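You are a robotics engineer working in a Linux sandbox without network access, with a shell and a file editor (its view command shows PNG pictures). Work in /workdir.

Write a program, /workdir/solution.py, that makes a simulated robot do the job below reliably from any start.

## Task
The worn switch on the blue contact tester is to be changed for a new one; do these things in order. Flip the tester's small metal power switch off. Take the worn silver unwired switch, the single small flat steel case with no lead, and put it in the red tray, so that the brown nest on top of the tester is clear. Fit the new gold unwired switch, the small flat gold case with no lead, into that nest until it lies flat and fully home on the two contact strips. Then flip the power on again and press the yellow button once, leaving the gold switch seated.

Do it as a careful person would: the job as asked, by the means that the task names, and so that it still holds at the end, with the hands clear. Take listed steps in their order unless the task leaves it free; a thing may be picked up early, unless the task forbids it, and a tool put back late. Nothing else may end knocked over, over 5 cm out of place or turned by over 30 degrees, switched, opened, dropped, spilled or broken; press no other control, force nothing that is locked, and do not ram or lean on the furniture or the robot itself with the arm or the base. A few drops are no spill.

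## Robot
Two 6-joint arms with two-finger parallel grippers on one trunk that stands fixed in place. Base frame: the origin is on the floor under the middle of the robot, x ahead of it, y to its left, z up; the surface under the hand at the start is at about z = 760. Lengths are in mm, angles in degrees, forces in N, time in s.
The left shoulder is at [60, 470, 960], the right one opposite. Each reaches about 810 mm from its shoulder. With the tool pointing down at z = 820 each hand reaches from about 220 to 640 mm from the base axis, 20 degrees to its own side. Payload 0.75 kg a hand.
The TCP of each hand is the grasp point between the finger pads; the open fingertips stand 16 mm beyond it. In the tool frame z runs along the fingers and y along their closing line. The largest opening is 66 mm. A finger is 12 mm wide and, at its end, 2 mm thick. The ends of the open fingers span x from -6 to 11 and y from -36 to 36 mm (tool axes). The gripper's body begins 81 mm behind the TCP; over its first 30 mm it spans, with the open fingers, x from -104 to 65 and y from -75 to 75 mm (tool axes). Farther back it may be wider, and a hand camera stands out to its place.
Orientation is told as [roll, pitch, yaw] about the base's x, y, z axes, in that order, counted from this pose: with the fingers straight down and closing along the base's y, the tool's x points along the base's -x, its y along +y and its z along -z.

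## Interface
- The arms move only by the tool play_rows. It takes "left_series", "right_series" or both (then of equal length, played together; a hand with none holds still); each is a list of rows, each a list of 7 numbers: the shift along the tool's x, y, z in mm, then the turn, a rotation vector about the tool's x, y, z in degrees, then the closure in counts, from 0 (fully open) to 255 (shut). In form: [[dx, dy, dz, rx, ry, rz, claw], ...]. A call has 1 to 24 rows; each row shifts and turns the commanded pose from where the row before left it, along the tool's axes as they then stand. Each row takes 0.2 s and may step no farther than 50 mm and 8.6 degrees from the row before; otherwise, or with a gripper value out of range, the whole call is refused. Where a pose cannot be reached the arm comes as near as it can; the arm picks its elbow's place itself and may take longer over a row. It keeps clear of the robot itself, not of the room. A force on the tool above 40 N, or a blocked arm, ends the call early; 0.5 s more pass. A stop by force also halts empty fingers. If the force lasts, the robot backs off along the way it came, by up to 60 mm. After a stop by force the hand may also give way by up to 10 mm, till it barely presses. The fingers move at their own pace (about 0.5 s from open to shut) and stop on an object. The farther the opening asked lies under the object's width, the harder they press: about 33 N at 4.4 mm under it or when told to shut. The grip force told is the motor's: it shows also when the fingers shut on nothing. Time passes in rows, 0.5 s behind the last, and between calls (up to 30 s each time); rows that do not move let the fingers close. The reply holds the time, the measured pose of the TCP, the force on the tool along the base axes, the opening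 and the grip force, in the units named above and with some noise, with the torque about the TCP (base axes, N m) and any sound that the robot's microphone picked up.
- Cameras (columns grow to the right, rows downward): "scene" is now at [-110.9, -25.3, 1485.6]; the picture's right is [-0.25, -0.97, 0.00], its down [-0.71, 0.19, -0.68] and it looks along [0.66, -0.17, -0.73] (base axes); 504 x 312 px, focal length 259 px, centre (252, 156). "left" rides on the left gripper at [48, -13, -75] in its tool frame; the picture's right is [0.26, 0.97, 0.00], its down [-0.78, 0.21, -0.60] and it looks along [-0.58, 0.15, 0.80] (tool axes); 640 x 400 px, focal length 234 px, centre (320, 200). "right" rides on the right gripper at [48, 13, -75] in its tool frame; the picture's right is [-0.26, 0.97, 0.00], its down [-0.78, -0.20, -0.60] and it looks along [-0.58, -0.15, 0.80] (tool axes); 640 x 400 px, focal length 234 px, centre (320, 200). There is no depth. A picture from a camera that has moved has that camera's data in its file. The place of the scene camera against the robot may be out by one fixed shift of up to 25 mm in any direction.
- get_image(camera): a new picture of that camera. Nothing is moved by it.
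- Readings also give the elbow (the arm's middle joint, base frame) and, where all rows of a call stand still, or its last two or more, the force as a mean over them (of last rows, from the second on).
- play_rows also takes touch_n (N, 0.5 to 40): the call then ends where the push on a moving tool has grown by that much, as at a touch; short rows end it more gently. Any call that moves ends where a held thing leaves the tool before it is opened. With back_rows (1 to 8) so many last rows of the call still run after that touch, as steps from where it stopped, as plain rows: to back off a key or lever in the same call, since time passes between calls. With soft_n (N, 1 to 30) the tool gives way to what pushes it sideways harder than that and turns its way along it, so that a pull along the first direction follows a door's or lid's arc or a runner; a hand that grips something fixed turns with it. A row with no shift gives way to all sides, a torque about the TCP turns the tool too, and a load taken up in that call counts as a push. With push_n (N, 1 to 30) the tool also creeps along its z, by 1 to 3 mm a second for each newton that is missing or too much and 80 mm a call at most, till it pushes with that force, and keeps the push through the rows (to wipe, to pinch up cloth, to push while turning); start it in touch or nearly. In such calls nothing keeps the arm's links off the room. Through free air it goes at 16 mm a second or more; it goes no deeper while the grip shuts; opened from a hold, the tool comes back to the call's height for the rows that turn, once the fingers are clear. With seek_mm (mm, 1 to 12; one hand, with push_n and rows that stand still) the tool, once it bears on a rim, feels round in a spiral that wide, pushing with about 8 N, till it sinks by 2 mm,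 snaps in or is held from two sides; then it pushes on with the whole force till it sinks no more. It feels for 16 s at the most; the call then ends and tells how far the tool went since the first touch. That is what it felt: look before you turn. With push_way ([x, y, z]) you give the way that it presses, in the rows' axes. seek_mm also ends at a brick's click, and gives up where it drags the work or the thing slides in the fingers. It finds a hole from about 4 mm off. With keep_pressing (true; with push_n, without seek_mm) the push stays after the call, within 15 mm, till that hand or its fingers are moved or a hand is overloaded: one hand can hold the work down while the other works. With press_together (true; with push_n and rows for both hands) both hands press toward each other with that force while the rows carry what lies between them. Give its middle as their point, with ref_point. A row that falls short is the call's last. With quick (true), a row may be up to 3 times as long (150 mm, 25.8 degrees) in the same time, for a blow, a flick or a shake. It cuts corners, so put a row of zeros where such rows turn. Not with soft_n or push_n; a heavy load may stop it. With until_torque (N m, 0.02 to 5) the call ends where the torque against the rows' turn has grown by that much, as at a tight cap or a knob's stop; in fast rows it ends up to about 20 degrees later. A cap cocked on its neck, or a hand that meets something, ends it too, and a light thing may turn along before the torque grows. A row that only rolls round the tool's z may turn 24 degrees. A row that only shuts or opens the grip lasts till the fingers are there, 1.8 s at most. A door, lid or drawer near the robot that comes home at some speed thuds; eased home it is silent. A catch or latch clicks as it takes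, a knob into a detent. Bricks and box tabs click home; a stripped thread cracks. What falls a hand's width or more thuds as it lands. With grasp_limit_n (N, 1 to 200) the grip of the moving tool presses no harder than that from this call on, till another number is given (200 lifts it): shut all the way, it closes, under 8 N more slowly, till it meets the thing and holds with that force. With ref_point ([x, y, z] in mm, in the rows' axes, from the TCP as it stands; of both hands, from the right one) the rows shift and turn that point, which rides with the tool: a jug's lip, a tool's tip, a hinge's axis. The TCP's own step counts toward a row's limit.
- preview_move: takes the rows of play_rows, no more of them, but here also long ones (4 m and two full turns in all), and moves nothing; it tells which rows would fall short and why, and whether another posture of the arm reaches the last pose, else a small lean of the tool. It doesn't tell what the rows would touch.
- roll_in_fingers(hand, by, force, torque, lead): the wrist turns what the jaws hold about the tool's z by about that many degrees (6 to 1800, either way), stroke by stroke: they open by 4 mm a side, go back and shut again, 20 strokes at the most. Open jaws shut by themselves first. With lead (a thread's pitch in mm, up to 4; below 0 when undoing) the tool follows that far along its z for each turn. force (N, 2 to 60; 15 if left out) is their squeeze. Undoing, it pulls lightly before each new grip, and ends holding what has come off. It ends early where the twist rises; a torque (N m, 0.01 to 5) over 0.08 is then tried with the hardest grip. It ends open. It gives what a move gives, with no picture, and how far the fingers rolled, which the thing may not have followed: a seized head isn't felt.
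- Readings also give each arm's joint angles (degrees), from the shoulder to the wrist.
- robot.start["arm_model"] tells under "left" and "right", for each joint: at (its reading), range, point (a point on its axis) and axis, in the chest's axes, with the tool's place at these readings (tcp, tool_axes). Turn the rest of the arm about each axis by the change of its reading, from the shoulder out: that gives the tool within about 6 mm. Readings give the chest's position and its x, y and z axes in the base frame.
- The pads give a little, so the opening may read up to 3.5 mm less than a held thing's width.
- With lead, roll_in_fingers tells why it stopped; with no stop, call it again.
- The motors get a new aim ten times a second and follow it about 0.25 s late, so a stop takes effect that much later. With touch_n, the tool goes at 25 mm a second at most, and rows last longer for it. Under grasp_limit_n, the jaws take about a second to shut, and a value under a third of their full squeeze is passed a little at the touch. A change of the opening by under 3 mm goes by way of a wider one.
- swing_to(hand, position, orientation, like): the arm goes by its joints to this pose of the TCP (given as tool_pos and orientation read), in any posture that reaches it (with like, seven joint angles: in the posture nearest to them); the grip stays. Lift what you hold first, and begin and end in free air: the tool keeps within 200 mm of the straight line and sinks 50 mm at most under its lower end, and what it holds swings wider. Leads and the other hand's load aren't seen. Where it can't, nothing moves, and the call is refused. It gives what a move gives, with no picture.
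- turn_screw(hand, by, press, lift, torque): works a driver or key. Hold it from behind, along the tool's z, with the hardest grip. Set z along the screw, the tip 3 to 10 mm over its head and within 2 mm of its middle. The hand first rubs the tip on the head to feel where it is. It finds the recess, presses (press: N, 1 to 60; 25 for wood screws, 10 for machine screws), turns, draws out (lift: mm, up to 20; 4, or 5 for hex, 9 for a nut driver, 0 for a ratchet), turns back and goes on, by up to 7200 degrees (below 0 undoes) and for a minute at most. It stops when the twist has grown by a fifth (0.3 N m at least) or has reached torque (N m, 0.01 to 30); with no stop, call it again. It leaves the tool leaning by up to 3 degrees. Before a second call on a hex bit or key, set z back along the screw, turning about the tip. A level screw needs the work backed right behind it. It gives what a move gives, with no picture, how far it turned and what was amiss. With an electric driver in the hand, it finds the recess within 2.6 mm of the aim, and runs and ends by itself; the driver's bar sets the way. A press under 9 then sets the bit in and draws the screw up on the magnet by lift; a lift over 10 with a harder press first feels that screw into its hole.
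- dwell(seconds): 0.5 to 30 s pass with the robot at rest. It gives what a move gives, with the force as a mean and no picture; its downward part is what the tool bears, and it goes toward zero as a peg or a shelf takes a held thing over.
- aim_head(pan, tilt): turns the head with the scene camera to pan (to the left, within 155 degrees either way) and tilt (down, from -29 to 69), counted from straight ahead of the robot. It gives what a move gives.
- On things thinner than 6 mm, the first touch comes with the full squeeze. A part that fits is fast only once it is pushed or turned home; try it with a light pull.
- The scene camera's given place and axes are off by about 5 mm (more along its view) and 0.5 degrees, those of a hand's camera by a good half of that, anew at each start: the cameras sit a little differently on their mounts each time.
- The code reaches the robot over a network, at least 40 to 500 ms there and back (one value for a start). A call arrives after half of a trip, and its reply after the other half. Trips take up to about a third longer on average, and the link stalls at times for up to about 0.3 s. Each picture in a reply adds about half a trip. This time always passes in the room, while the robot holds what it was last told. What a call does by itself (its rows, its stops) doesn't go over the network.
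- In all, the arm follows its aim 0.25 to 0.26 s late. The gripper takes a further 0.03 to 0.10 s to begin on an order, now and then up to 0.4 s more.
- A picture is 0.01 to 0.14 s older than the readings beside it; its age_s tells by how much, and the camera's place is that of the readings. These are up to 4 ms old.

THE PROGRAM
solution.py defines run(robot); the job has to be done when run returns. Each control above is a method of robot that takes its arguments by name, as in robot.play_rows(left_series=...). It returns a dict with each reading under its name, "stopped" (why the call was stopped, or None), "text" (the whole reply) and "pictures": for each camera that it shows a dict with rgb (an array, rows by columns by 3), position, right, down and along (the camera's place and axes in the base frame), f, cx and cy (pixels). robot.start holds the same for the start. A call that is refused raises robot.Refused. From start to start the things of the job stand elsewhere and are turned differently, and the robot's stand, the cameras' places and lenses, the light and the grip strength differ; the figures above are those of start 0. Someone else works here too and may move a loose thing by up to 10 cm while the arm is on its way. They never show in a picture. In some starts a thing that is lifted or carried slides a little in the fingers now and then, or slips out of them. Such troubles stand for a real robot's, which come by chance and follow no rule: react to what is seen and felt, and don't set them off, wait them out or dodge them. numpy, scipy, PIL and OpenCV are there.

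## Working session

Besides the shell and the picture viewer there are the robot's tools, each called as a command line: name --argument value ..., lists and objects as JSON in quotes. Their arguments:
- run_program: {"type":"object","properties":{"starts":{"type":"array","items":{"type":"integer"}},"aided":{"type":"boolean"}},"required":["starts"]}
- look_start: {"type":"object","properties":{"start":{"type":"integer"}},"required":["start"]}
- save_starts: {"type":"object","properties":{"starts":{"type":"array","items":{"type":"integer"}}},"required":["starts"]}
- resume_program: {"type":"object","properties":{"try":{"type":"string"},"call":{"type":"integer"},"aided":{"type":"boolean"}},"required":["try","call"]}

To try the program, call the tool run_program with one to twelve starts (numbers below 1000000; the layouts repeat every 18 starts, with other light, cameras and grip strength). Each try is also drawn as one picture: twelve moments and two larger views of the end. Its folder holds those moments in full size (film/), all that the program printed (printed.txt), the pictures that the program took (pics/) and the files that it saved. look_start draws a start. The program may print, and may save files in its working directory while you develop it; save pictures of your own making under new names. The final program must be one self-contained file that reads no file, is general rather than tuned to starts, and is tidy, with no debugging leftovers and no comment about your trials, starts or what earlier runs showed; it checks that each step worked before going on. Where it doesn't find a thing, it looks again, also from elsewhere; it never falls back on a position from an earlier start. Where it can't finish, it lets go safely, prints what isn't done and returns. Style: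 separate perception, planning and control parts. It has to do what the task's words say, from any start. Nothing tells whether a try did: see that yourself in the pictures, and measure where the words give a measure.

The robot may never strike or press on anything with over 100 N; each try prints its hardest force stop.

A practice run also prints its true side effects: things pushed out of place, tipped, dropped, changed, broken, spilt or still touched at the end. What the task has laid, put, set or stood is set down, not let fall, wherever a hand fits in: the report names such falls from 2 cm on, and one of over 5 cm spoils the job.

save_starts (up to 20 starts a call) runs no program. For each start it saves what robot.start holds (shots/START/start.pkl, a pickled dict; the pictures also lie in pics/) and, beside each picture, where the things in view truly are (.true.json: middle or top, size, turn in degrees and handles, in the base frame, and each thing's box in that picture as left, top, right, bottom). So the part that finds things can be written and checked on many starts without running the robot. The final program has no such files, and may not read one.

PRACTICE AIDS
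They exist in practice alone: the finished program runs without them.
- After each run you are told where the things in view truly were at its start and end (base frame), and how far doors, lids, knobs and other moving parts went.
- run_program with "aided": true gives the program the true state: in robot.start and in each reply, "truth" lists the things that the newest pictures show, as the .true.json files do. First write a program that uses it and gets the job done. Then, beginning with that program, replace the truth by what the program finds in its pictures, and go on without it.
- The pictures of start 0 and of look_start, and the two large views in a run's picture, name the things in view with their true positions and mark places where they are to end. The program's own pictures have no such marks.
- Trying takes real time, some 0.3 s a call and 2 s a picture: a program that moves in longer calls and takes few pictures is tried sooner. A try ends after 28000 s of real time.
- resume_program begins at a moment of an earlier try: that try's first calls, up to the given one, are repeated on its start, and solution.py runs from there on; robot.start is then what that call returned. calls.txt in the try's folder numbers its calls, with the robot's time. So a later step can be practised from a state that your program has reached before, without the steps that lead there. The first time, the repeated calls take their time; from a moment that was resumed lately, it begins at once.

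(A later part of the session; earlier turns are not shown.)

```bash
cd /workdir; cat src/a_geometry.py src/b_perception.py
```

```text
"""Change the worn silver switch on the blue contact tester for the new gold one.

The arms' readings are millimetres and degrees off, so the tester itself is the ruler: its
outlines are fitted to the hand cameras' pictures, which tells where a hand truly is, and the
switch cases and the tray are found in that frame.  Lengths are in mm, angles in degrees.

Parts: geometry and shapes, perception, planning, control, the job.
"""
from collections import namedtuple
from contextlib import suppress
from itertools import product

import cv2
import numpy as np
from scipy.ndimage import gaussian_filter1d, maximum_filter
from scipy.spatial import cKDTree
from scipy.spatial.transform import Rotation

# ======================================================================================
# Geometry and shapes
# ======================================================================================

UP = np.array([0.0, 0.0, 1.0])
FINGERS_DOWN = np.diag([-1.0, 1.0, -1.0])


def turn(rotation_vector):
    return Rotation.from_rotvec(rotation_vector, degrees=True).as_matrix()


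def turn_between(start, end):
    """Rotation vector, in base axes, that takes one orientation to another."""
    return Rotation.from_matrix(end @ start.T).as_rotvec(degrees=True)


def wrap(angle, period=360.0):
    return (angle + period / 2) % period - period / 2


def compass(angle):
    return np.array([np.cos(np.radians(angle)), np.sin(np.radians(angle)), 0.0])


def bearing(vector):
    return np.degrees(np.arctan2(vector[1], vector[0]))


def length(vector):
    return np.linalg.norm(vector, axis=-1)


def between(points, xs, ys, margin):
    """Whether points lie over a rectangle that is widened by margin."""
    x, y = points[..., 0], points[..., 1]
    return (x > xs[0] - margin) & (x < xs[1] + margin) & (y > ys[0] - margin) & (y < ys[1] + margin)


def lattice(half_spans, step):
    """Offsets on a regular grid that reaches half_spans either way along x, y and z."""
    axes = [np.arange(-(span // step), span // step + 1) * step for span in half_spans]
    return np.stack(np.meshgrid(*axes, indexing="ij"), -1).reshape(-1, 3)


def square_grid(half_span, step):
    """A level lattice, kept in rows along x and columns along y."""
    offsets = lattice((half_span, half_span, 0), step)
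    return offsets.reshape(round(len(offsets) ** 0.5), -1, 3)


class Pose:
    """A rigid frame: origin p and axes R (as columns)."""

    def __init__(self, p, R=None):
        self.p = np.array(p, float)
        self.R = np.eye(3) if R is None else R

    @classmethod
    def level(cls, p, yaw):
        return cls(p, turn(UP * yaw))

    @property
    def yaw(self):
        return bearing(self.R[:, 0])

    @property
    def tilt(self):
        return np.degrees(np.arccos(min(1.0, abs(self.R[2, 2]))))

    def __matmul__(self, other):
        return Pose(self.place(other.p), self.R @ other.R)

    def inverse(self):
        return Pose(-self.R.T @ self.p, self.R.T)

    def place(self, points):
        return np.asarray(points, float) @ self.R.T + self.p

    def local(self, points):
        return (np.asarray(points, float) - self.p) @ self.R

    def shifted(self, offset):
        return Pose(self.p + offset, self.R)

    def displaced(self, step):
        """The pose after a shift (first three numbers) and a turn about its origin (last three)."""
        return Pose(self.p + step[:3], turn(step[3:]) @ self.R)

    def displacement_to(self, other):
        return np.r_[other.p - self.p, turn_between(self.R, other.R)]


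def block(xs, ys, zs):
    return np.array([[x, y, z] for z in zs for x in xs for y in ys], float)


def drum(x, y, radius, zs):
    return np.array([[x, y, z] + radius * compass(a) for z in zs for a in range(0, 360, 20)])


# A part is a convex solid.  Its tint weighs log(R, G, B) so that the part outscores its
# surroundings; PLAIN stands for a contrast of any kind.
Part = namedtuple("Part", "corners tint")
PLAIN, WARM, RED, DARK = (0, 0, 0), (1, 0, -1), (1, -1, 0), (-0.15, -0.15, -0.15)

BENCH_Z = 760.0

# The tester's frame: origin in the middle of the nest's pocket, level with the nest's rim;
# x towards the display, y to the left, z up.
RIM_HEIGHT = 72.0
PANEL_Z, POCKET_Z = -9.2, -2.0
NEST_HALF = np.array([22.4, 27.3])
POCKET_HALF = np.array([12.5, 15.0])
HOUSING_X, HOUSING_Y = (-47.0, 107.0), (-159.0, 55.0)
BUTTON_TOP = np.array([-3.0, -72.0, -0.6])
TESTER_MIDDLE = np.array([20.0, -50.0, 0.0])
DISPLAY_MIDDLE = np.array([63.0, -12.0, PANEL_Z + 0.6])
LEVER_PIVOT, LEVER_LENGTH = np.array([-3.0, -125.0, -6.0]), 22.0
HOUSING = block(HOUSING_X, HOUSING_Y, (-RIM_HEIGHT, 0))
TESTER_PARTS = (
    Part(block((-43.7, 103.8), (-155.5, 51.8), [PANEL_Z]), WARM),
    Part(block((48.4, 77.7), (-62.8, 38.7), [PANEL_Z + 0.6]), DARK),
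    Part(block((-22.4, 22.4), (-27.35, 27.35), (PANEL_Z, -0.35)), RED),
    Part(drum(*BUTTON_TOP[:2], 11.8, (PANEL_Z + 0.5, BUTTON_TOP[2])), WARM),
)

# The tester is bolted to the bench, beside a heater; these are in its frame too.
HEATER_X, HEATER_Y, HEATER_Z = (-47.0, 140.0), (-480.0, -208.0), 10.0
HEATER = block(HEATER_X, HEATER_Y, (-RIM_HEIGHT, HEATER_Z))
SLOT_X, SLOT_Y = (-35.0, 107.0), (-208.0, -159.0)  # between the two, where their flanges lie
BENCH_FRONT_X = -298.0

# A switch case's frame: origin in the middle of its underside, x along its length.
CASE_SIZE = np.array([24.0, 19.0, 8.0])
CASE_BLOCK = block((-12, 12), (-9.5, 9.5), (0, 8))
CASE_PARTS = (
    Part(block((-11.7, 11.7), (-9.2, 9.2), [8.0]), PLAIN),
    Part(block((-12.0, 12.0), (-9.5, 9.5), (0.5, 7.5)), PLAIN),
)

# A case with one edge on a wall of the pocket: its pose in the tester's frame, but for its yaw,
# and how far from there it may lie along x and y.
LEANING_RESTS = [rest for way in (-1, 1) for rest in (
    (Pose([5.5 * way, 0, -1.35], turn([0, -10 * way, 0])), (3, 8)),
    (Pose([0, 5.5 * way, -1.0], turn([5 * way, 0, 0])), (8, 3)))]

# The tray's frame: origin in the middle of its underside, x along its length.
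TRAY_HALF, TRAY_HEIGHT, TRAY_FLOOR = np.array([75.0, 60.0]), 40.0, 3.0
TRAY_BLOCK = block((-75, 75), (-60, 60), (0, TRAY_HEIGHT))

# One finger in the tool's frame, with y counted outwards from its pad.
FINGER_END = np.array([[8, 0.26, 16], [-2, 0, 15.2], [12.75, 12.7, -9.5], [-10.7, 2.35, -9.5]])
FINGER_HULLS = (
    np.array([[8, 0, 16], [-2, 0, 15.2], [14, 16, -16], [-27, 7, -58], [21, 0, -58],
              [21, 30, -58], [-27, 30, -40]], float),
    np.array([[13, 10, -22], [16, 22, -27], [24, 30, -38], [27, 30, -50], [24, 31, -60],
              [11, 38, -66], [-27, 30, -58], [25, 0, -50]], float),
)
FULL_OPENING = 66.0
TIP, TIP_HALF_WIDTH = np.array([3.0, 0.0, 16.0]), 5.0
GRIPPER_BODY = np.vstack([lattice((85, 75, 0), 17.0) + [-19, 0, -81],
                          lattice((20, 40, 0), 20.0) + [50, 0, -65]])
SIGHT_LINE = np.linspace([18, 0, -2], [34, 0, -48], 6)  # from between the pads to the camera


def both_fingers(points, opening):
    """The given points of one finger, placed on each of the two."""
    return [(points + [0, opening / 2, 0]) * [1, side, 1] for side in (-1, 1)]


# ======================================================================================
# Perception
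# ======================================================================================

Outline = namedtuple("Outline", "points tangents tints parts sides")
Fit = namedtuple("Fit", "pose outline seen matched")
Sighting = namedtuple("Sighting", "pose quality metal alone")
ON_EDGE = "on edge"  # stands for the metal of a case whose face is not in view

# Takes log(R, G, B) to brightness and two colour differences of like weight.
OPPONENT = np.array([[0.33, 0.33, 0.33], [1.3, -1.3, 0.0], [0.5, 0.5, -1.0]], np.float32).T


def camera_pose(picture):
    axes = np.column_stack([picture["right"], picture["down"], picture["along"]])
    return Pose(picture["position"], Rotation.from_matrix(axes).as_matrix())


class View:
    """A picture, the camera's pose as best known, and which pixels the fingers leave clear."""

    def __init__(self, picture, pose):
        self.rgb = np.asarray(picture["rgb"], np.float32)
        self.log = np.log(self.rgb + 12)
        fine, coarse = (cv2.GaussianBlur(self.log, (0, 0), sigma) for sigma in (0.7, 2.5))
        self.detail = (fine - coarse) @ OPPONENT
        self.pose = pose
        self.focal = picture["f"]
        self.centre = np.array([picture["cx"], picture["cy"]]) - 0.5
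        self.clear = np.zeros(self.rgb.shape[:2], np.uint8)
        self.clear[3:-3, 3:-3] = 1

    def hide(self, solids):
        for corners in solids:
            hull = cv2.convexHull(np.rint(self.project(corners)).astype(np.int32))
            cv2.fillConvexPoly(self.clear, hull, 0)
            cv2.polylines(self.clear, [hull], True, 0, 5)

    def project(self, points):
        local = self.pose.local(points)
        return local[..., :2] * self.focal / np.maximum(local[..., 2:], 5.0) + self.centre

    def sight_line(self, point):
        """The step along the line of sight through a point that rises by 1 mm."""
        return (self.pose.p - point) / (self.pose.p - point)[2]

    def pixels_per_mm(self, point):
        return self.focal / max(self.pose.local(point)[2], 30.0)

    def pick(self, image, pixels):
        """Nearest-pixel values; places outside the picture read its border."""
        cols = np.clip(pixels[..., 0] + 0.5, 0, image.shape[1] - 1).astype(np.intp)
        rows = np.clip(pixels[..., 1] + 0.5, 0, image.shape[0] - 1).astype(np.intp)
        return image[rows, cols]

    def sees(self, pixels):
        return self.pick(self.clear, pixels) > 0

    def sample(self, image, pixels):
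        """Interpolated values at a two-dimensional array of pixels."""
        return cv2.remap(image, pixels.astype(np.float32), None, cv2.INTER_LINEAR,
                         borderMode=cv2.BORDER_REPLICATE)

    def values(self, image, points):
        """The image's values at those of the points that are in sight."""
        pixels = self.project(points)
        return self.pick(image, pixels[self.sees(pixels)])


def trace_outline(view, pose, parts, spacing):
    """Points along the parts' silhouettes, in the model's frame, about spacing pixels apart."""
    pieces = []
    for number, part in enumerate(parts):
        pixels = view.project(pose.place(part.corners))
        hull = cv2.convexHull(pixels.astype(np.float32), returnPoints=False)[:, 0]
        for a, b in zip(hull, np.roll(hull, -1)):
            count = int(np.clip(length(pixels[b] - pixels[a]) / spacing, 1, 60))
            edge = part.corners[b] - part.corners[a]
            steps = (np.arange(count)[:, None] + 0.5) / count
            pieces.append((part.corners[a] + steps * edge, np.tile(edge / length(edge), (count, 1)),
                           np.tile(part.tint, (count, 1)), np.full(count, number),
                           np.full(count, len(pieces))))
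    return Outline(*(np.concatenate(column) for column in zip(*pieces)))


def project_outline(view, pose, outline):
    """The outline's points in the base frame, their pixels and outward normals there."""
    points = pose.place(outline.points)
    pixels = view.project(points)
    along = view.project(points + outline.tangents @ pose.R.T) - pixels
    normals = along[:, ::-1] * [1, -1] / (length(along)[:, None] + 1e-9)
    return points, pixels, normals


def contrast(difference, tints):
    """Strength of an inside-minus-outside difference of log colours, by each point's tint."""
    if tints.any():
        return (difference * tints).sum(-1)
    return length(difference @ OPPONENT)


def probe(view, pose, outline, offsets, slack, full=0.2):
    """Edge evidence from 0 to 1 for each offset of the model (rows) and outline point (columns).

    slack is how far (mm) an edge may lie from the outline; hidden points give NaN.
    """
    points, pixels, normals = project_outline(view, pose, outline)
    middle = np.average(points, axis=0, weights=view.sees(pixels) + 1e-3)
    gap = max(1.2, slack * view.pixels_per_mm(middle))
    image = cv2.GaussianBlur(view.log, (0, 0), 0.4 * gap)
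    evidence = []
    for chunk in np.array_split(offsets, 1 + len(offsets) * len(points) // 200000):
        pixels = view.project(points + chunk[:, None])
        inner, outer = pixels - gap * normals, pixels + gap * normals
        strength = contrast(view.pick(image, inner) - view.pick(image, outer), outline.tints)
        evidence.append(np.where(view.sees(inner) & view.sees(outer),
                                 np.clip(strength / full, -0.5, 1), np.nan))
    return np.concatenate(evidence)


def find_edges(view, pixels, normals, tints, reach):
    """Sub-pixel distance along each normal to the best edge within reach, or NaN."""
    steps = np.arange(-reach - 3, reach + 3.1, 0.5)
    probes = pixels[:, None] + steps[:, None] * normals[:, None]
    slope = gaussian_filter1d(view.sample(view.log, probes), 1.8, axis=1, order=1)
    strength = contrast(-slope, tints[:, None]) * view.sees(probes)
    peaks = (strength == maximum_filter(strength, (1, 3))) & (abs(steps) <= reach)
    best = np.clip((peaks * strength / (1 + (steps / reach) ** 2)).argmax(1), 6, len(steps) - 7)
    rows = np.arange(len(pixels))

    # The edge's middle is taken on the plain colours, as logarithms pull it to the dark side.
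    colours = view.sample(view.rgb, probes)
    jump = colours[rows, best + 3] - colours[rows, best - 3]
    rise = gaussian_filter1d((colours * jump[:, None]).sum(-1), 1.0, axis=1, order=1)
    window = best[:, None] + np.arange(-3, 4)
    weights = np.maximum(rise[rows[:, None], window], 0) ** 2 + 1e-9
    distance = (weights * steps[window]).sum(1) / weights.sum(1)
    found = peaks[rows, best] & (strength[rows, best] > 0.008)
    return np.where(found, distance, np.nan)


def fit_pose(view, parts, pose, freedom, reaches, spacing=4):
    """Move a model from pose until its outline lies on the picture's edges.

    freedom is how far it may plausibly shift along (mm) and turn about (degrees) the base's
    x, y and z; reaches are the shrinking widths (pixels) of the search for edges.
    """
    start, change = pose, np.zeros(6)
    stiffness = np.diag(1 / np.maximum(freedom, 1e-3) ** 2)
    for reach in reaches:
        outline = trace_outline(view, pose, parts, spacing)
        _, pixels, normals = project_outline(view, pose, outline)
        distance = find_edges(view, pixels, normals, outline.tints, reach)
        found = np.isfinite(distance)
        edges = pixels + np.nan_to_num(distance)[:, None] * normals
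        for scale in reach * np.array([0.6, 0.4, 0.25, 0.2, 0.2]):
            points = pose.place(outline.points)
            here = view.project(points)
            miss = ((edges - here) * normals).sum(1)
            gain = np.column_stack([((view.project(points + 0.1 * axis) - here) * normals).sum(1)
                                    for axis in np.eye(3)]) / 0.1
            jacobian = np.hstack([gain, np.radians(np.cross(points - pose.p, gain))])
< truncated lines 352-440 >
...ot + 4 * UP - turn(UP * yaw) @ feature, yaw)
            outline = trace_outline(view, pose, TESTER_PARTS, 3)
            panel, _, nest, knob = part_scores(probe(view, pose, outline, offsets, 4.0), outline).T
            score = np.minimum(nest, knob) + np.minimum(2 * panel, nest)
            scores.append(score.max())
            poses.append(pose.shifted(offsets[score.argmax()]))
    best = distinct_best(scores, np.array([pose.p for pose in poses]), 3, 60.0)
    return [fit_pose(view, TESTER_PARTS, poses[index], [8, 8, 0, 0, 0, 5], (3, 2, 2), 2).pose
            for index in best if scores[index] > 0.6]


def track_tester(view, expected, doubt):
    """The tester's exact pose in a hand's view, within doubt (mm) of expected, or None."""
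    def refine(pose, reaches):
        return fit_pose(view, TESTER_PARTS, pose, [doubt / 2] * 3 + [doubt / 8] * 3, reaches)

    step = max(2.5, doubt / 9)
    outline = trace_outline(view, expected, TESTER_PARTS, 9)
    offsets = lattice((doubt, doubt, doubt * 0.6), step)
    scores = part_scores(probe(view, expected, outline, offsets, step) - 0.3, outline).sum(1)
    fits = [refine(expected.shifted(offsets[index]), (10, 7, 4, 2.5, 2))
            for index in distinct_best(scores, offsets, 5, 2 * step)]
    fits += [refine(expected, (30, 22, 15, 10, 7, 4, 2.5, 2)[first:]) for first in (0, 4)]
    best = max(fits, key=lambda fit: fit.matched.sum() - 0.4 * fit.seen.sum())
    best = refine(best.pose, (5, 3, 2, 2))
    sides = np.bincount(best.outline.sides, best.matched)
    parts = np.bincount(best.outline.parts, best.matched)
    sound = (best.matched.sum() >= max(40, 0.6 * best.seen.sum())
             and (sides >= 3).sum() >= 4 and (parts >= 6).sum() >= 2)
    return best.pose if sound else None


def read_display(view, tester):
    """The display's inkiness from 0 to 1 on a grid, NaN where hidden; None if mostly hidden."""
    pixels = view.project(tester.place(DISPLAY_MIDDLE + lattice((6, 42, 0), 1.0)))
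    seen = view.sees(pixels)
    if seen.mean() < 0.6:
        return None
    brightness = view.sample(view.rgb, pixels[None])[0].mean(-1)
    return np.where(seen, 1 - brightness / np.percentile(brightness[seen], 90), np.nan)


def shows_text(ink):
    return np.nanpercentile(ink, 90) > 0.25


def same_text(ink, other):
    both = np.isfinite(ink + other)
    return np.corrcoef(ink[both], other[both])[0, 1] > 0.55


# ---- the tray and the clutter ----------------------------------------------------------

def turned_grids(centre, span, pitch, step):
    """Square grids of places round centre, turned step by step through half a circle."""
    grid = square_grid(span, pitch)
    return [(yaw, Pose.level(centre, yaw).place(grid)) for yaw in range(0, 180, step)]


def tray_votes(view, places):
    """For points of a view, 1 where they are red like the tray, -1 where not, 0 where hidden."""
    redness = cv2.blur(view.log @ np.float32(RED), (3, 3))
    votes = np.clip((redness - np.median(redness) - 0.2) / 0.1, -1, 1) * view.clear
    return view.pick(votes, view.project(places))


def silhouette_sums(rays, votes, steps):
    """The sum of the votes of the rays that meet the tray, for its middle at each pair of steps.

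    A ray is a row of points in the tray's axes.  Those inside the tray follow one another, so
    their number less that of such pairs of neighbours is 1 for a ray that meets it.
    """
    inside = abs(rays[..., :2, None] - steps) < TRAY_HALF[:, None]
    terms = np.concatenate([inside, inside[:, 1:] & inside[:, :-1]], axis=1).astype(np.float32)
    signs = np.where(np.arange(terms.shape[1]) < inside.shape[1], 1, -1)
    weighted = terms[:, :, 0] * np.float32(np.outer(votes, signs))[..., None]
    return np.tensordot(weighted, terms[:, :, 1], ((0, 1), (0, 1)))


def find_tray(view, expected, span):
    """The red tray's pose within span of where it is expected, or None.

    Where the view leaves it open, the pose nearest to the expected one is taken.
    """
    places = np.r_[expected.p[:2], BENCH_Z + TRAY_HEIGHT / 2] + square_grid(span + 60, 6.0)
    red = np.maximum(tray_votes(view, places), 0)
    cover = cv2.blur(red, (21, 21), borderType=cv2.BORDER_CONSTANT)
    if cover.max() < 0.3:
        return None
    middle = places[cover == cover.max()][0]
    places = middle + lattice((180, 180, 0), 6.0)
    votes = tray_votes(view, places)
    rises = np.linspace(-0.5, 0.5, 5)[:, None] * TRAY_HEIGHT
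    rays = np.array([place + rises * view.sight_line(place) for place in places[votes != 0]])

    scores, poses = [], []
    for yaw in np.arange(0, 180, 6) + expected.yaw:
        axes = Pose.level(np.r_[middle[:2], BENCH_Z], yaw)
        centres = axes.place(square_grid(60, 4.0))
        score = silhouette_sums(axes.local(rays), votes[votes != 0], np.arange(-60, 61, 4.0))
        score -= 0.4 * np.minimum(length(centres - expected.p), 60)
        score -= 0.2 * abs(wrap(yaw - expected.yaw, 180))
        scores.append(score.max())
        poses.append(Pose.level(centres[score == score.max()][0], yaw))
    return poses[np.argmax(scores)] if max(scores) > 140 else None


def find_clutter(view):
    """Places on the bench that lie in a broad patch of fine detail, such as a bunch of wires."""
    places, colours, seen = plan_view(view, BENCH_Z + 10, 4.0)
    brightness = colours.mean(-1)
    detail = cv2.blur(abs(brightness - cv2.blur(brightness, (3, 3))), (3, 3)) > 0.035
    broad = cv2.morphologyEx(np.uint8(detail & seen), cv2.MORPH_OPEN, np.ones((11, 11), np.uint8))
    return places[broad > 0]


# ---- the switch cases ------------------------------------------------------------------

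def case_like_places(view, centre, span):
    """Rough poses of smooth, sharply bounded, case-sized rectangles on the level of centre."""
    scores, poses = [], []
    for yaw, places in turned_grids(centre, span + 15, 1.5, 10):
        pixels = view.project(places + CASE_SIZE[2] * UP)
        plan = view.sample(view.detail, pixels)
        rough = np.sqrt(cv2.blur((plan ** 2).sum(-1), (7, 11)))
        contrasts = []
        for axis, window, half in ((0, (11, 1), 8), (1, (1, 15), 6)):
            strips = cv2.blur(plan, window)
            steps = length(np.roll(strips, 1, axis) - np.roll(strips, -1, axis))
            contrasts += [np.roll(steps, way * half, axis) for way in (-1, 1)]
        contrasts = np.array(contrasts) / (np.array(contrasts) + 0.04 + 3 * rough)
        score = contrasts.mean(0) + contrasts.min(0)
        in_sight = cv2.blur(view.sees(pixels) * 1.0, (9, 13)) > 0.9
        score *= in_sight & (length(places - centre) <= span)
        peaks = (score == maximum_filter(score, 7)) & (score > 0.3)
        scores += list(score[peaks])
        poses += [Pose.level(place, yaw) for place in places[peaks]]
    best = distinct_best(scores, np.array([pose.p for pose in poses]), 6, 10.0)
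    return [poses[index] for index in best]


def case_evidence(view, pose, offsets):
    """How well sharp edges bear out a case at each of these offsets from pose, from 0 to 2."""
    outline = trace_outline(view, pose, CASE_PARTS, 2.5 * view.pixels_per_mm(pose.p))
    points, _, normals = project_outline(view, pose, outline)
    pixels = view.project(points + offsets[:, None])
    steps = length(view.sample(view.detail, pixels + 1.5 * normals)
                   - view.sample(view.detail, pixels - 1.5 * normals))
    faces = pose.place(lattice((9, 6, 0), 3.0) + CASE_SIZE[2] * UP) + offsets[:, None]
    rough = length(view.sample(view.detail, view.project(faces))).mean(1, keepdims=True)
    evidence = np.where(view.sees(pixels), steps / (steps + 0.1 + rough), 0.3)
    counts = np.bincount(outline.sides)
    sides = [evidence[:, outline.sides == side].mean(1) for side in np.flatnonzero(counts >= 4)]
    return evidence.mean(1) + np.min(sides, axis=0)


def fit_case(view, pose, freedom):
    """The case model drawn onto the edges near pose, and how well it lies on them (0 to 1)."""
    scale = view.pixels_per_mm(pose.p)
    reaches = np.maximum(scale * np.array([1.6, 1.2, 1.0]), 1.6)
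    fit = fit_pose(view, CASE_PARTS, pose, freedom, reaches, spacing=max(1.5, 1.2 * scale))
    return fit.pose, fit.matched.sum() / max(fit.seen.sum(), 0.6 * len(fit.seen))


def metal_of(view, case):
    """What a case's top face shows: "gold", "silver", "glare" if it is washed out, or None."""
    face = view.values(view.rgb, case.place(lattice((8, 6, 0), 2.0) + CASE_SIZE[2] * UP))
    if len(face) < 20:
        return None
    red, green, blue = np.median(face, axis=0) + 8
    redness, yellowness = np.log([red / green, green / blue])
    if redness + yellowness > 0.27:  # warm, but so are the nest and steel that mirrors the tray
        return "gold" if redness < 0.6 * yellowness + 0.03 and yellowness < 0.65 else None
    if redness > 0.24 or redness + yellowness < -0.25:
        return None
    washed_out = red - 8 > 0.95 * np.percentile(view.rgb[..., 0], 99.9)
    return "glare" if washed_out else "silver"


def lies_alone(view, case):
    """Whether a case has plain ground around it, unlike anything in a bunch of wires."""
    around = lattice((30, 30, 0), 2.0)
    detail = view.values(view.detail, case.place(around[length(around) > 19] + 4 * UP))
    return len(detail) > 0 and np.median(length(detail)) < 0.045


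def best_match(scores, guesses, offsets):
    """The top score in a table of guesses (rows) and their offsets (columns), and its pose."""
    guess, offset = np.unravel_index(np.argmax(scores), np.shape(scores))
    return np.max(scores), guesses[guess].shifted(offsets[offset])


def sight_case(view, guess):
    """A sighting of the case near guess and on its level."""
    guesses = [Pose.level(guess.p, guess.yaw + turned) for turned in (-4, 4)]
    offsets = lattice((5, 5, 0), 1.0)
    score, start = best_match([case_evidence(view, pose, offsets) for pose in guesses],
                              guesses, offsets)
    pose, share = fit_case(view, start, [3, 3, 1, 2, 2, 8])
    score = max(score, case_evidence(view, pose, lattice((0.5, 0.5, 0), 0.5)).max())
    level = Pose.level(pose.p + (guess.p - pose.p)[2] * view.sight_line(pose.p), pose.yaw)
    return Sighting(level, score + share, metal_of(view, pose), lies_alone(view, pose))


def find_cases(view, centre, span):
    """Sightings of the cases that lie within span of centre and about on its level."""
    sightings = []
    for rough in case_like_places(view, centre, span):
        either_way = [sight_case(view, Pose.level(rough.p, rough.yaw + yaw)) for yaw in (0, 90)]
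        sightings.append(max(either_way, key=lambda sighting: sighting.quality))
    return [sighting for sighting in sightings if sighting.quality > 1.45]


def find_oddments(view, centre, span):
    """Level poses, with x along their length, of lone things of about a case's size but of any
    outline, such as a case that stands on its edge.  The tray's creases do not count as edges."""
    places = centre + square_grid(span, 1.5)
    pixels = view.project(places)
    all_red = ~maximum_filter(tray_votes(view, places) < 1, 3)
    edges = (length(view.sample(view.detail, pixels)) > 0.075) & ~all_red
    busy = cv2.dilate(np.uint8(edges | ~view.sees(pixels)), np.ones((5, 5), np.uint8))
    count, labels = cv2.connectedComponents(np.pad(busy, 1, constant_values=1))
    poses = []
    for label in range(2, count):
        points = places[edges & (labels[1:-1, 1:-1] == label)]
        if len(points) > 50:
            variances, axes = np.linalg.eigh(np.cov(points[:, :2].T))
            if 2.5 < variances[0] ** 0.5 < 9 and 6 < variances[1] ** 0.5 < 12:
                poses.append(Pose.level(points.mean(0), bearing(axes[:, 1])))
    return poses


def may_be(sighting, metal, leads):
    """Whether a sighting may be of the case of this metal, given where that is thought to lie."""
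    distance = length((leads - sighting.pose.p)[:, :2]).min()
    if sighting.metal == "glare":
        return distance < 45
    if sighting.metal == "gold":
        return metal == "gold"
    # Other steel cases lie about the bench, so anything but gold is trusted only nearby.
    return sighting.metal in (metal, ON_EDGE) and distance < 170


def fit_held_case(view, tool, load):
    """The held case's pose in the tool's frame, allowing for a slide since it was last known.

    The pads hide its ends, so it is told by lines that run from pad to pad: three that should be
    edges (its top's far and near one, and the near lower one) and three on its smooth top.
    """
    up, across = load.R[:, 2], lattice((0, 5, 0), 1.0)
    half_depth = CASE_SIZE[:2] / 2 @ abs(load.R[1, 1::-1])
    section = np.array([[1, 1], [-1, 1], [-1, 0], [-0.5, 1], [0, 1], [0.5, 1]])
    lines = section @ [np.cross([0, half_depth, 0], up), CASE_SIZE[2] * up]
    slides = lattice((7, 0, 4), 0.25)
    points = load.p + slides[:, None] + (lines[:, None] + across).reshape(-1, 3)
    pixels = view.project(tool.place(points))
    along = pixels[0, 1] - pixels[0, 0]
    gap = along[::-1] * [1.5, -1.5] / length(along)
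    steps = view.sample(view.detail, pixels + gap) - view.sample(view.detail, pixels - gap)
    steps = steps.reshape(len(slides), len(lines), len(across), 3)
    edges, rough = length(steps[:, :3].mean(2)), length(steps[:, 3:]).mean((1, 2))
    scores = edges / (edges + 0.07) @ [1.3, 0.8, 0.3] - 4 * rough - abs(slides) @ [0.035, 0, 0.13]
    return load.shifted(slides[scores.argmax()])


def fit_nested_case(views, tester, rest, spans):
    """The score and pose of the case that several views of the nest bear out best, among those
    that lie within spans of rest, a pose in the tester's frame."""
    offsets = lattice((*spans, 0), 0.5) @ tester.R.T
    guesses = [tester @ rest @ Pose.level(np.zeros(3), yaw) for yaw in range(82, 99, 4)]
    evidence = np.array([[case_evidence(view, guess, offsets) for guess in guesses]
                         for view in views])
    maps = evidence.reshape(len(views), len(guesses), round(4 * spans[0]) + 1, -1)
    scores = maximum_filter(maps, (1, 1, 2, 2)).mean(0)  # each view may be out by a step
    return best_match(scores.reshape(len(guesses), -1), guesses, offsets)


def seating_margin(views, tester):
    """By how much views of the nest favour a gold case flat on the pocket's floor over one that
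    leans on a wall.  Near a wall the two look alike, so a flat case counts for less there."""
    flat, case = fit_nested_case(views, tester, Pose(POCKET_Z * UP), (3.5, 3.5))
    if flat < 0.9 or not {metal_of(view, case) for view in views} & {"gold", "glare"}:
        return -np.inf
    leaning = max(fit_nested_case(views, tester, *rest)[0] for rest in LEANING_RESTS)
    return flat - leaning - 0.03 * abs(tester.local(case.p)[:2]).max()


def room_in_pocket(case):
    """The least gap between a case, given in the tester's frame, and the pocket's walls."""
    corners = case.place(CASE_BLOCK[:4])
    return (POCKET_HALF - abs(corners[:, :2])).min()
```

```bash
cd /workdir; cat src/e_job.py
```

```text
# ======================================================================================
# The job
# ======================================================================================

OTHER = {"silver": "gold", "gold": "silver"}
SWINGS = (0, 0, 30, -45, 45)


class Trouble(Exception):
    """A step cannot be finished."""


class Mishap(Exception):
    """A case was missed or lost, and has to be looked for again."""


def expect(condition, otherwise):
    if not condition:
        raise Mishap(otherwise)


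class Job:
    """The steps of the job; each one looks at its own outcome before it returns."""

    def __init__(self, robot):
        self.robot = robot
        self.arms = [Arm(robot, side) for side in ("left", "right")]
        self.workplace, self.overview = None, None
        self.leads = {}  # for each case, the places where it may lie, likeliest first
        self.seatings = 0

    @property
    def tester(self):
        return self.workplace.tester

    # ---- looking ----

    def look_from_head(self):
        for arm in self.arms:
            arm.park()
        picture = self.robot.get_image(camera="scene")["pictures"]["scene"]
        return View(picture, camera_pose(picture))

    def survey(self):
        """Find the tray and the tester from above, then the tester exactly with a hand's camera."""
        for pan, tilt in ((0, 47), (20, 42), (-20, 52), (0, 35)):
            self.robot.aim_head(pan=pan, tilt=tilt)
            view = self.look_from_head()
            tray = find_tray(view, Pose([400, 0, BENCH_Z]), 400)
            if tray is None:
                continue
            view.hide([tray.place(TRAY_BLOCK * 1.15)])
            for rough in search_tester(view):
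                tester = self.confirm_tester(rough)
                if tester is not None:
                    view.pose = view.pose.shifted(tester.p - rough.p)
                    self.map_bench(view, tester, tray.shifted(tester.p - rough.p))
                    return
        raise Trouble("the tester and the red tray were not both found")

    def map_bench(self, view, tester, tray):
        """Note the clutter in a view from above, and the spots that may be the gold case."""
        view.hide([tester.place(HOUSING)])
        self.workplace, self.overview = Workplace(tester, tray, find_clutter(view)), view
        spots = [spot for spot in find_spots(view, BENCH_Z + 4, WARM, 30, 20)
                 if not self.workplace.in_clutter(spot, 25) and self.within_reach(spot)]
        self.leads = {"silver": [tester.p], "gold": spots[:4] or [tester.p]}

    def confirm_tester(self, rough):
        """The tester's level pose, by which all else is measured from here on, or None."""
        for swing in (0, -35):
            _, arm, pose = plan_vantage(self.arms, rough.place(TESTER_MIDDLE), 130, swing)
            if arm is None:
                break
            self.clear_way(arm)
            arm.travel(pose)
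            seen = track_tester(arm.look(), rough, 45)
            if seen is not None:
                tester = Pose.level(np.r_[seen.p[:2], rough.p[2]], seen.yaw)
                arm.correct(tester @ seen.inverse())
                return tester
        return None

    def clear_way(self, arm):
        for other in self.arms:
            if other is not arm:
                other.park()

    def use(self, arm):
        """Make way for an arm and, the first time, measure it against the tester."""
        self.clear_way(arm)
        if len(arm.calibration.sightings) < 2:
            self.view_tester(arm, height=120, swings=(30, -30, 0))
            self.view_tester(arm)

    def sight(self, arm):
        """A view for which the tester has set the arm's pose right; None if it is not made out."""
        view = arm.look()
        doubt = arm.calibration.doubt(arm.joints)
        seen = track_tester(view, self.tester, doubt) or track_tester(view, self.tester, 30)
        if seen is None:
            return None
        error = self.tester @ seen.inverse()
        arm.correct(error)
        view.pose = error @ view.pose
        return view

    def approach(self, arm, pose):
        """Go to a pose near the tester and measure the arm there, or else from farther back."""
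        for back in (0, 45, 90):
            arm.travel(pose.shifted(-back * pose.R @ arm.mount.R[:, 2]))
            if self.sight(arm):
                break
        if back:
            arm.travel(pose)

    def view_tester(self, arm, height=75, swings=(0, 30, -30), target=TESTER_MIDDLE):
        """A good view of the tester's top between the wide open fingers."""
        for attempt, swing in enumerate(swings):
            vantage = plan_vantage([arm], self.tester.place(target), height + 20 * attempt, swing)
            if vantage.cost == np.inf:
                continue
            arm.travel(vantage.pose)
            arm.grip(FULL_OPENING)
            view = self.sight(arm)
            if view is not None:
                return view
        raise Trouble(f"the {arm.side} camera does not make out the tester")

    def display(self, arm):
        for swings in ((0, 30, -30), (30, -30), (-30, 0)):
            view = self.view_tester(arm, swings=swings, target=DISPLAY_MIDDLE - [15, 0, 0])
            ink = read_display(view, self.tester)
            if ink is not None:
                return ink
        raise Trouble("the display cannot be read")

    def cases_near(self, view, point, span):
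        """Sightings of cases round a point, each on whatever it would lie on there.  On the bench
        any colour will do, as a case mirrors what stands beside it."""
        place, sightings = self.workplace, []
        if not place.over_tester(point, -span):
            floor = BENCH_Z if place.over_tester(point) else place.support(point)
            found = find_cases(view, np.r_[point[:2], floor], span)
            sightings = [case for case in found if place.open_floor(case.pose.p, -4)]
        if place.over_tester(point, span):
            for level in self.tester.p[2] + np.array([0, PANEL_Z]):
                found = find_cases(view, np.r_[point[:2], level], span)
                sightings += [case for case in found
                              if case.metal and abs(place.support(case.pose.p) - level) < 4]
        return sightings

    def resting_pose(self, view, case):
        """A sighted case's pose once it is moved along the line of sight onto what bears it."""
        place = self.workplace
        level = self.tester.p[2] + POCKET_Z if place.over_pocket(case.p) else place.support(case.p)
        return case.shifted((level - case.p[2]) * view.sight_line(case.p))

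    def standing_pose(self, view, oddment):
        """The pose of the foot of a case on its edge; in the tray, whose red its faces mirror,
        only its top stands out."""
        floor = self.workplace.support(oddment.p)
        level = floor + (21 if self.workplace.over_tray(oddment.p) else 10)
        middle = oddment.p + (level - oddment.p[2]) * view.sight_line(oddment.p)
        return Pose(np.r_[middle[:2], floor], oddment.R)

    def look_down(self, point, swing):
        """Take the handiest arm's camera over a point; returns the arm and its view, or None."""
        vantage = plan_vantage([arm for arm in self.arms if not arm.parked], point, 70, swing)
        if vantage.cost > 45:
            vantage = plan_vantage(self.arms, point, 70, swing)
        if vantage.cost == np.inf:
            return None
        arm = vantage.arm
        self.use(arm)
        arm.travel(vantage.pose)
        arm.grip(FULL_OPENING)
        view = self.sight(arm) if self.workplace.over_tester(point, 30) else None
        return arm, view or arm.look()

    def candidates(self, view, point, metal):
        """What a view shows round a point that may be the silver or the gold case."""
        place = self.workplace
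        if place.over_tray(point, 60):
            self.sight_tray(view)
        sightings = []
        for case in self.cases_near(view, point, 130):
            pose = self.resting_pose(view, case.pose)
            if case.metal and (case.alone or place.over_tester(pose.p) or place.over_tray(pose.p)):
                sightings.append(case._replace(pose=pose))
        others = [case.pose.p for case in sightings] + [self.leads[OTHER[metal]][0]]
        view.hide([self.tester.place(HOUSING), self.tester.place(HEATER)])
        for oddment in find_oddments(view, np.r_[point[:2], BENCH_Z + 10], 130):
            pose = self.standing_pose(view, oddment)
            if place.open_floor(pose.p) and length((others - pose.p)[:, :2]).min() > 20:
                sightings.append(Sighting(pose, 1.75, ON_EDGE, True))
        return [sighting for sighting in sightings if may_be(sighting, metal, self.leads[metal])]

    def novelties(self, other_case):
        """The clearest spots between the parked hands where something new lies on the bench."""
        return [spot for spot in find_novelties(self.overview, self.look_from_head())
                if abs(spot[1]) < 450 and length((spot - other_case)[:2]) > 60
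                and self.workplace.open_floor(spot) and self.within_reach(spot)][:3]

    def within_reach(self, point):
        return plan_touch(self.arms, point, (-45, 0, 45)).cost < np.inf

    def locate(self, metal, tried):
        """Look for a case, settling for a fainter sighting the longer it takes, and doubting the
        places already tried; returns the sighting and the arm that looked last."""
        place, leads = self.workplace, self.leads[metal]
        found, likeliest = [], leads[:1]

        def places_to_look():
            points = search_pattern(leads)
            yield from points[:3]
            novelties = self.novelties(self.leads[OTHER[metal]][0])
            leads.extend(novelties)
            likeliest.extend(novelties)
            yield from novelties + points[3:]

        def promise(sighting):
            return (sighting.quality - length(likeliest - sighting.pose.p).min() / 400
                    - 0.25 * sum(length(sighting.pose.p - point) < 10 for point in tried))

        for number, point in enumerate(places_to_look()):
            if number > 0 and place.in_clutter(point, 60):
                continue
            looked = self.look_down(np.r_[point[:2], place.support(point)], SWINGS[number % 5])
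            if looked is None:
                continue
            arm, view = looked
            found += self.candidates(view, point, metal)
            best = max(found, key=promise, default=None)
            if best and promise(best) > 1.8 - 0.08 * number:
                leads.insert(1, best.pose.p)
                return best, arm
        raise Trouble(f"the {metal} switch was not found")

    def sight_tray(self, view):
        """Note where the tray stands, if this view shows it."""
        tray = find_tray(view, self.workplace.tray, 160)
        self.workplace.tray = tray or self.workplace.tray
        return tray is not None

    def locate_tray(self, arm):
        """Look for the tray beneath the case in the hand, first from where the hand is."""
        for number, point in enumerate([None, *search_pattern([self.workplace.tray.p])[:7]]):
            if point is not None:
                vantage = plan_vantage([arm], point, 160, (30, 0, -30)[number % 3], holding=True)
                if vantage.cost == np.inf:
                    continue
                self.carry(arm, vantage.pose)
            view = arm.look()
            view.hide([(arm.pose @ arm.load).place(CASE_BLOCK * 1.2)])
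            if self.sight_tray(view):
                return True
        return False

    def silver_is_in_tray(self, arm, case):
        """Whether one and the same view shows the tray and this case within its walls."""
        return (self.workplace.over_tray(case.p, 60) and self.sight_tray(arm.look())
                and self.workplace.over_tray(case.p))

    def gold_is_seated(self, arm):
        """Whether the gold case is seen, from three sides, to lie flat on the pocket's floor; the
        more often it has been felt to go home, the less the views have to prove."""
        views = [self.view_tester(arm, 45, (swing, swing / 2, 0), np.zeros(3))
                 for swing in (0, -50, 50)]
        return seating_margin(views, self.tester) > -0.02 * np.clip(self.seatings - 1, 0, 4)

    # ---- the tester's controls ----

    def switch_power(self, on):
        """Flip the lever, each time a little farther, until the display is lit or blank."""
        headings = self.tester.yaw + np.array([-90, -75, -60, 60, 75, 90])
        cost, arm, pose = plan_touch(self.arms, self.tester.place(LEVER_PIVOT + 12 * UP), headings)
        if cost == np.inf:
            raise Trouble("the power switch is out of reach")
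        self.use(arm)
        for height, beyond in ((17, 2), (16, 4), (14, 6), (12, 6)):
            self.flip_lever(arm, pose.R, 1 if on else -1, height, beyond)
            if shows_text(self.display(arm)) == on:
                return
        raise Trouble("the display does not follow the power switch")

    def flip_lever(self, arm, axes, way, height, beyond):
        """Draw the lever over with the pad of the finger behind it, at a height above its pivot
        and to so far beyond its middle."""
        opening = 36.0
        behind = -np.sign(way * self.tester.R[:, 0] @ axes[:, 1])
        pad = TIP + [0, behind * opening / 2, -6]

        def pad_at(along, rise=0):
            point = self.tester.place(LEVER_PIVOT + [way * along, 0, height + rise])
            return Pose(point - axes @ pad, axes)

        self.approach(arm, pad_at(-20, 25))
        arm.grip(opening)
        arm.settle(pad_at(-20, 1), across=2.0, upright=3.0)
        self.sight(arm)
        arm.move(pad_at(-15))
        arm.settle(pad_at(-13), across=2.0)
        arm.move(pad_at(-5))
        arm.move(pad_at(beyond))
        arm.move(pad_at(-8, 5), pad_at(-8, 30))

    def press_button(self):
        """Press the button; press again only if it has neither clicked nor changed the display."""
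        top = self.tester.place(BUTTON_TOP)
        cost, arm, pose = plan_touch(self.arms, top, range(-45, 46, 15))
        if cost == np.inf:
            raise Trouble("the yellow button is out of reach")
        self.use(arm)
        before = self.display(arm)
        clicks = arm.clicks
        for press in (8, 12, 16):
            self.approach(arm, pose.shifted(22 * UP))
            arm.grip(0)
            arm.settle(pose.shifted(7 * UP), across=2.0)
            arm.move(pose.shifted(-4 * UP), press=press)
            arm.move(pose.shifted(30 * UP))
            if not same_text(before, self.display(arm)):
                return
            if arm.clicks > clicks:
                break
        raise Trouble("the display does not answer the yellow button")

    # ---- the cases ----

    def aim_at_case(self, arm, grasp, case, span):
        """Look at a case from close by; returns it and the grasp moved along with it.  Where it
        may be hard to make out, as it mirrors the lamp or the tray, the earlier sighting holds."""
        on_tester = self.workplace.over_tester(case.p)
        view = self.sight(arm) if on_tester else arm.look()
        expect(view, "the tester was not made out")
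        sightings = self.cases_near(view, case.p, span)
        mirrors = metal_of(view, case) == "glare" or self.workplace.over_tray(case.p)
        if mirrors and (on_tester or not sightings):
            return case, grasp
        expect(sightings, "the case was not seen there")
        best = max(sightings, key=lambda seen: seen.quality - length(seen.pose.p - case.p) / 40)
        seen = self.resting_pose(view, best.pose)
        turned = wrap(seen.yaw - case.yaw, 90)
        expect(abs(turned) < 25, "the case was seen turned")
        foot = np.r_[seen.p[:2], self.workplace.support(seen.p)]
        return seen, stance(foot, heading_of(grasp) + turned, grasp.tilt)

    def feel_support(self, arm, grasp, case):
        """Set the open fingertips down beside a case to learn the hand's true height; returns
        how far the case then lies from where it was seen."""
        arm.settle(grasp.shifted(11 * UP), across=2.5, upright=4.0)
        sight = (arm.hand @ arm.mount).p - case.p
        rebound = arm.touch_down(grasp, 10)
        expect(rebound is not None, "the fingertips did not come down beside the case")
        rise = grasp.p[2] - arm.pose.p[2] + rebound
        expect(rise > -6, "the fingertips met something beside the case")
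        arm.correct_height(rise)
        return rise * (UP - sight / sight[2])

    def pick(self, arm, grasp, sighting):
        """Take hold of a case by its upper part, so that the fingertips stay out of the pocket."""
        case, flat = sighting.pose, sighting.metal != ON_EDGE
        arm.grip(GRASP_OPENING)
        expect(arm.travel(grasp.shifted(30 * UP)), "the hand was stopped on its way to the case")
        if flat:
            case, grasp = self.aim_at_case(arm, grasp, case, 24)
            expect(arm.settle(grasp.shifted(13 * UP), 2.5, 4.0), "the hand was stopped")
            case, grasp = self.aim_at_case(arm, grasp, case, 15)
        if not self.workplace.over_nest(case.p):
            drift = self.feel_support(arm, grasp, case)
            case, grasp = case.shifted(drift), grasp.shifted(drift)
        height = max(1.8, case.p[2] + 3.0 - self.workplace.support(case.p))
        self.close_on(arm, grasp.shifted(height * UP), case, CASE_SIZE[1 if flat else 2])

    def close_on(self, arm, grasp, case, narrowest):
        """Shut the fingers on a case, anew if the hand has crept up, and note how it is held."""
        for _ in range(3):
            arm.grip(GRASP_OPENING)
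            arm.settle(grasp, across=2.0, upright=1.1)
            arm.grip(0)
            if arm.pose.p[2] < grasp.p[2] + 2:
                break
        arm.origin = arm.pose
        square = abs(wrap(heading_of(grasp) - case.yaw, 90)) < 8
        widest = CASE_SIZE[0] + 2 if square else length(CASE_SIZE)
        expect(narrowest - 3.5 < arm.opening < widest, "the fingers did not close on the case")
        lengthwise = arm.opening + 1.3 > CASE_SIZE[:2].mean()
        arm.load = arm.pose.inverse() @ Pose.level(case.p, heading_of(arm.pose) + 90 * lengthwise)
        arm.load.p[1] = 0.0

    def topple(self, case):
        """Tip a case that stands on its edge onto its face; False if there is no room for that."""
        cost, arm, start = plan_toppling(self.arms, self.workplace, case)
        if cost == np.inf:
            return False
        self.use(arm)
        arm.grip(0)
        if arm.travel(start.shifted(20 * UP)) and arm.settle(start, across=3.0, upright=3.0):
            arm.move(start.shifted((case.p - start.place(TIP)) * [2, 2, 0]))
        self.let_go(arm)
        return True

    def carry(self, arm, goal):
        for _ in range(3):
            whole = arm.travel(goal)
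            expect(arm.holding, "the case slipped from the fingers")
            if whole:
                break

    def lower(self, arm, pose):
        """Bring the held case down until something bears it, near a pose of the tool."""
        self.carry(arm, pose.shifted(18 * UP))
        arm.settle(pose.shifted(14 * UP), across=4.0, upright=5.0)
        arm.touch_down(pose.shifted(4 * UP), 30)

    def let_go(self, arm):
        """Open the fingers a little from a hold, without wedging them, and draw them back."""
        if arm.holding:
            wanted = min(max(arm.opening + 10, 30), FULL_OPENING)
            arm.grip(wanted)
            if arm.opening < wanted - 2:
                arm.grip(arm.opening - 0.3)
        clear = arm.pose.shifted(14 * UP)
        arm.move(clear, raised(clear))

    def lay_in_tray(self, arm):
        """Set the held case on the tray's floor; False if the tray is not found within reach."""
        place = self.workplace
        for _ in range(5):
            pose = plan_delivery(arm, place, place.tray_site())
            if pose is None:
                break
            expected = place.tray
            self.carry(arm, raised(pose))
            if not self.locate_tray(arm):
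                break
            moved = place.tray.p - expected.p
            if length(moved) < 12 and abs(wrap(place.tray.yaw - expected.yaw, 180)) < 12:
                self.lower(arm, pose.shifted(moved))
                return True
        return False

    def aim_at_pocket(self, arm, axes):
        """The tool's pose that centres the held case in the pocket, and the room it has now."""
        view = self.sight(arm)
        expect(arm.holding, "the case slipped from the fingers")
        expect(view, "the tester was not made out")
        arm.load = fit_held_case(view, arm.pose, arm.load)
        goal = Pose(self.tester.place(POCKET_Z * UP) - axes @ arm.load.p, axes)
        return goal, room_in_pocket(self.tester.inverse() @ arm.pose @ arm.load)

    def seat(self, arm):
        """Press the held case into the pocket, steering by where it and the nest are seen."""
        pose = plan_delivery(arm, self.workplace, self.workplace.nest_site())
        if pose is None:
            return False
        self.carry(arm, pose.shifted(28 * UP))
        goal, _ = self.aim_at_pocket(arm, pose.R)
        arm.settle(goal.shifted(10 * UP))
        goal, _ = self.aim_at_pocket(arm, pose.R)
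        for _ in range(5):
            arm.settle(goal.shifted(7 * UP), across=0.9)
            rebound = arm.touch_down(goal, 10)
            goal, room = self.aim_at_pocket(arm, pose.R)
            if rebound is not None and rebound < 1.5 and room > 1.2:
                self.seatings += 1
                break
        return True

    def lay_aside(self, arm, site):
        """Set the held case down at a site on the bench, or else where it was taken from."""
        pose = plan_delivery(arm, self.workplace, site)
        self.lower(arm, arm.origin if pose is None else pose)

    def bring(self, metal, goal_site, deliver, arrived):
        """Take a case to its goal, from hand to hand by way of the bench if need be, and go on
        until it is seen there.  One that merely fell there is set down anew, if a hand fits in."""
        place, leads = self.workplace, self.leads[metal]
        tried, shunned, set_down = [], [], True
        for attempt in range(14):
            sighting, arm = self.locate(metal, tried)
            case = sighting.pose
            tried.append(case.p)
            there = arrived(arm, case)
            if there and set_down:
                return
            handover = place.handover_site(self.leads[OTHER[metal]][0])
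            (cost, arm, grasp), site = plan_transfer(
                self.arms, place, sighting, goal_site(), handover, shunned)
            if there and (attempt > 7 or len(tried) > (4 if cost < np.inf else 2)):
                print(f"{metal} switch: it fell into place and could not be set down anew")
                return
            if sighting.metal == ON_EDGE and self.topple(case):
                continue
            if cost == np.inf:
                if sighting.quality > 1.9 and len(tried) > 1 and not there:
                    raise Trouble(f"the {metal} switch lies where the fingers do not fit in")
                continue
            self.use(arm)
            shunned.append(grasp.R)
            try:
                self.pick(arm, grasp, sighting)
                tried, shunned = [], []
                if site is handover or not deliver(arm):
                    self.lay_aside(arm, handover)
            except Mishap as mishap:
                print(f"{metal} switch: {mishap}; looking again")
                self.unburden(arm)
            if not tried:
                leads[:], set_down = [arm.pose.place(TIP)], arm.holding
            self.let_go(arm)
        raise Trouble(f"the {metal} switch could not be put in its place")

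    def unburden(self, arm):
        """If the hand holds a case aloft, put it back where it came from."""
        if arm.holding and arm.origin and length(arm.pose.p - arm.origin.p) > 5:
            with suppress(Mishap):
                self.lower(arm, arm.origin)

    def discard_silver(self):
        self.bring("silver", self.workplace.tray_site, self.lay_in_tray, self.silver_is_in_tray)

    def fit_gold(self):
        self.bring("gold", self.workplace.nest_site, self.seat,
                   lambda arm, case: self.workplace.over_nest(case.p) and self.gold_is_seated(arm))

    def withdraw(self):
        for arm in self.arms:
            if arm.holding:
                self.unburden(arm)
                self.let_go(arm)
            arm.park()
            arm.grip(FULL_OPENING)


def run(robot):
    job = Job(robot)
    steps = [("find the tester", job.survey),
             ("switch the power off", lambda: job.switch_power(False)),
             ("put the silver switch in the red tray", job.discard_silver),
             ("seat the gold switch in the nest", job.fit_gold),
             ("switch the power on", lambda: job.switch_power(True)),
             ("press the yellow button", job.press_button)]
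    try:
        while steps:
            steps[0][1]()
            print("done:", steps.pop(0)[0])
    except Exception as trouble:  # a step's own Trouble, a refused call, or anything unforeseen
        print(f"stopped because {trouble}; not done:", ", ".join(name for name, _ in steps))
    finally:
        job.withdraw()
```

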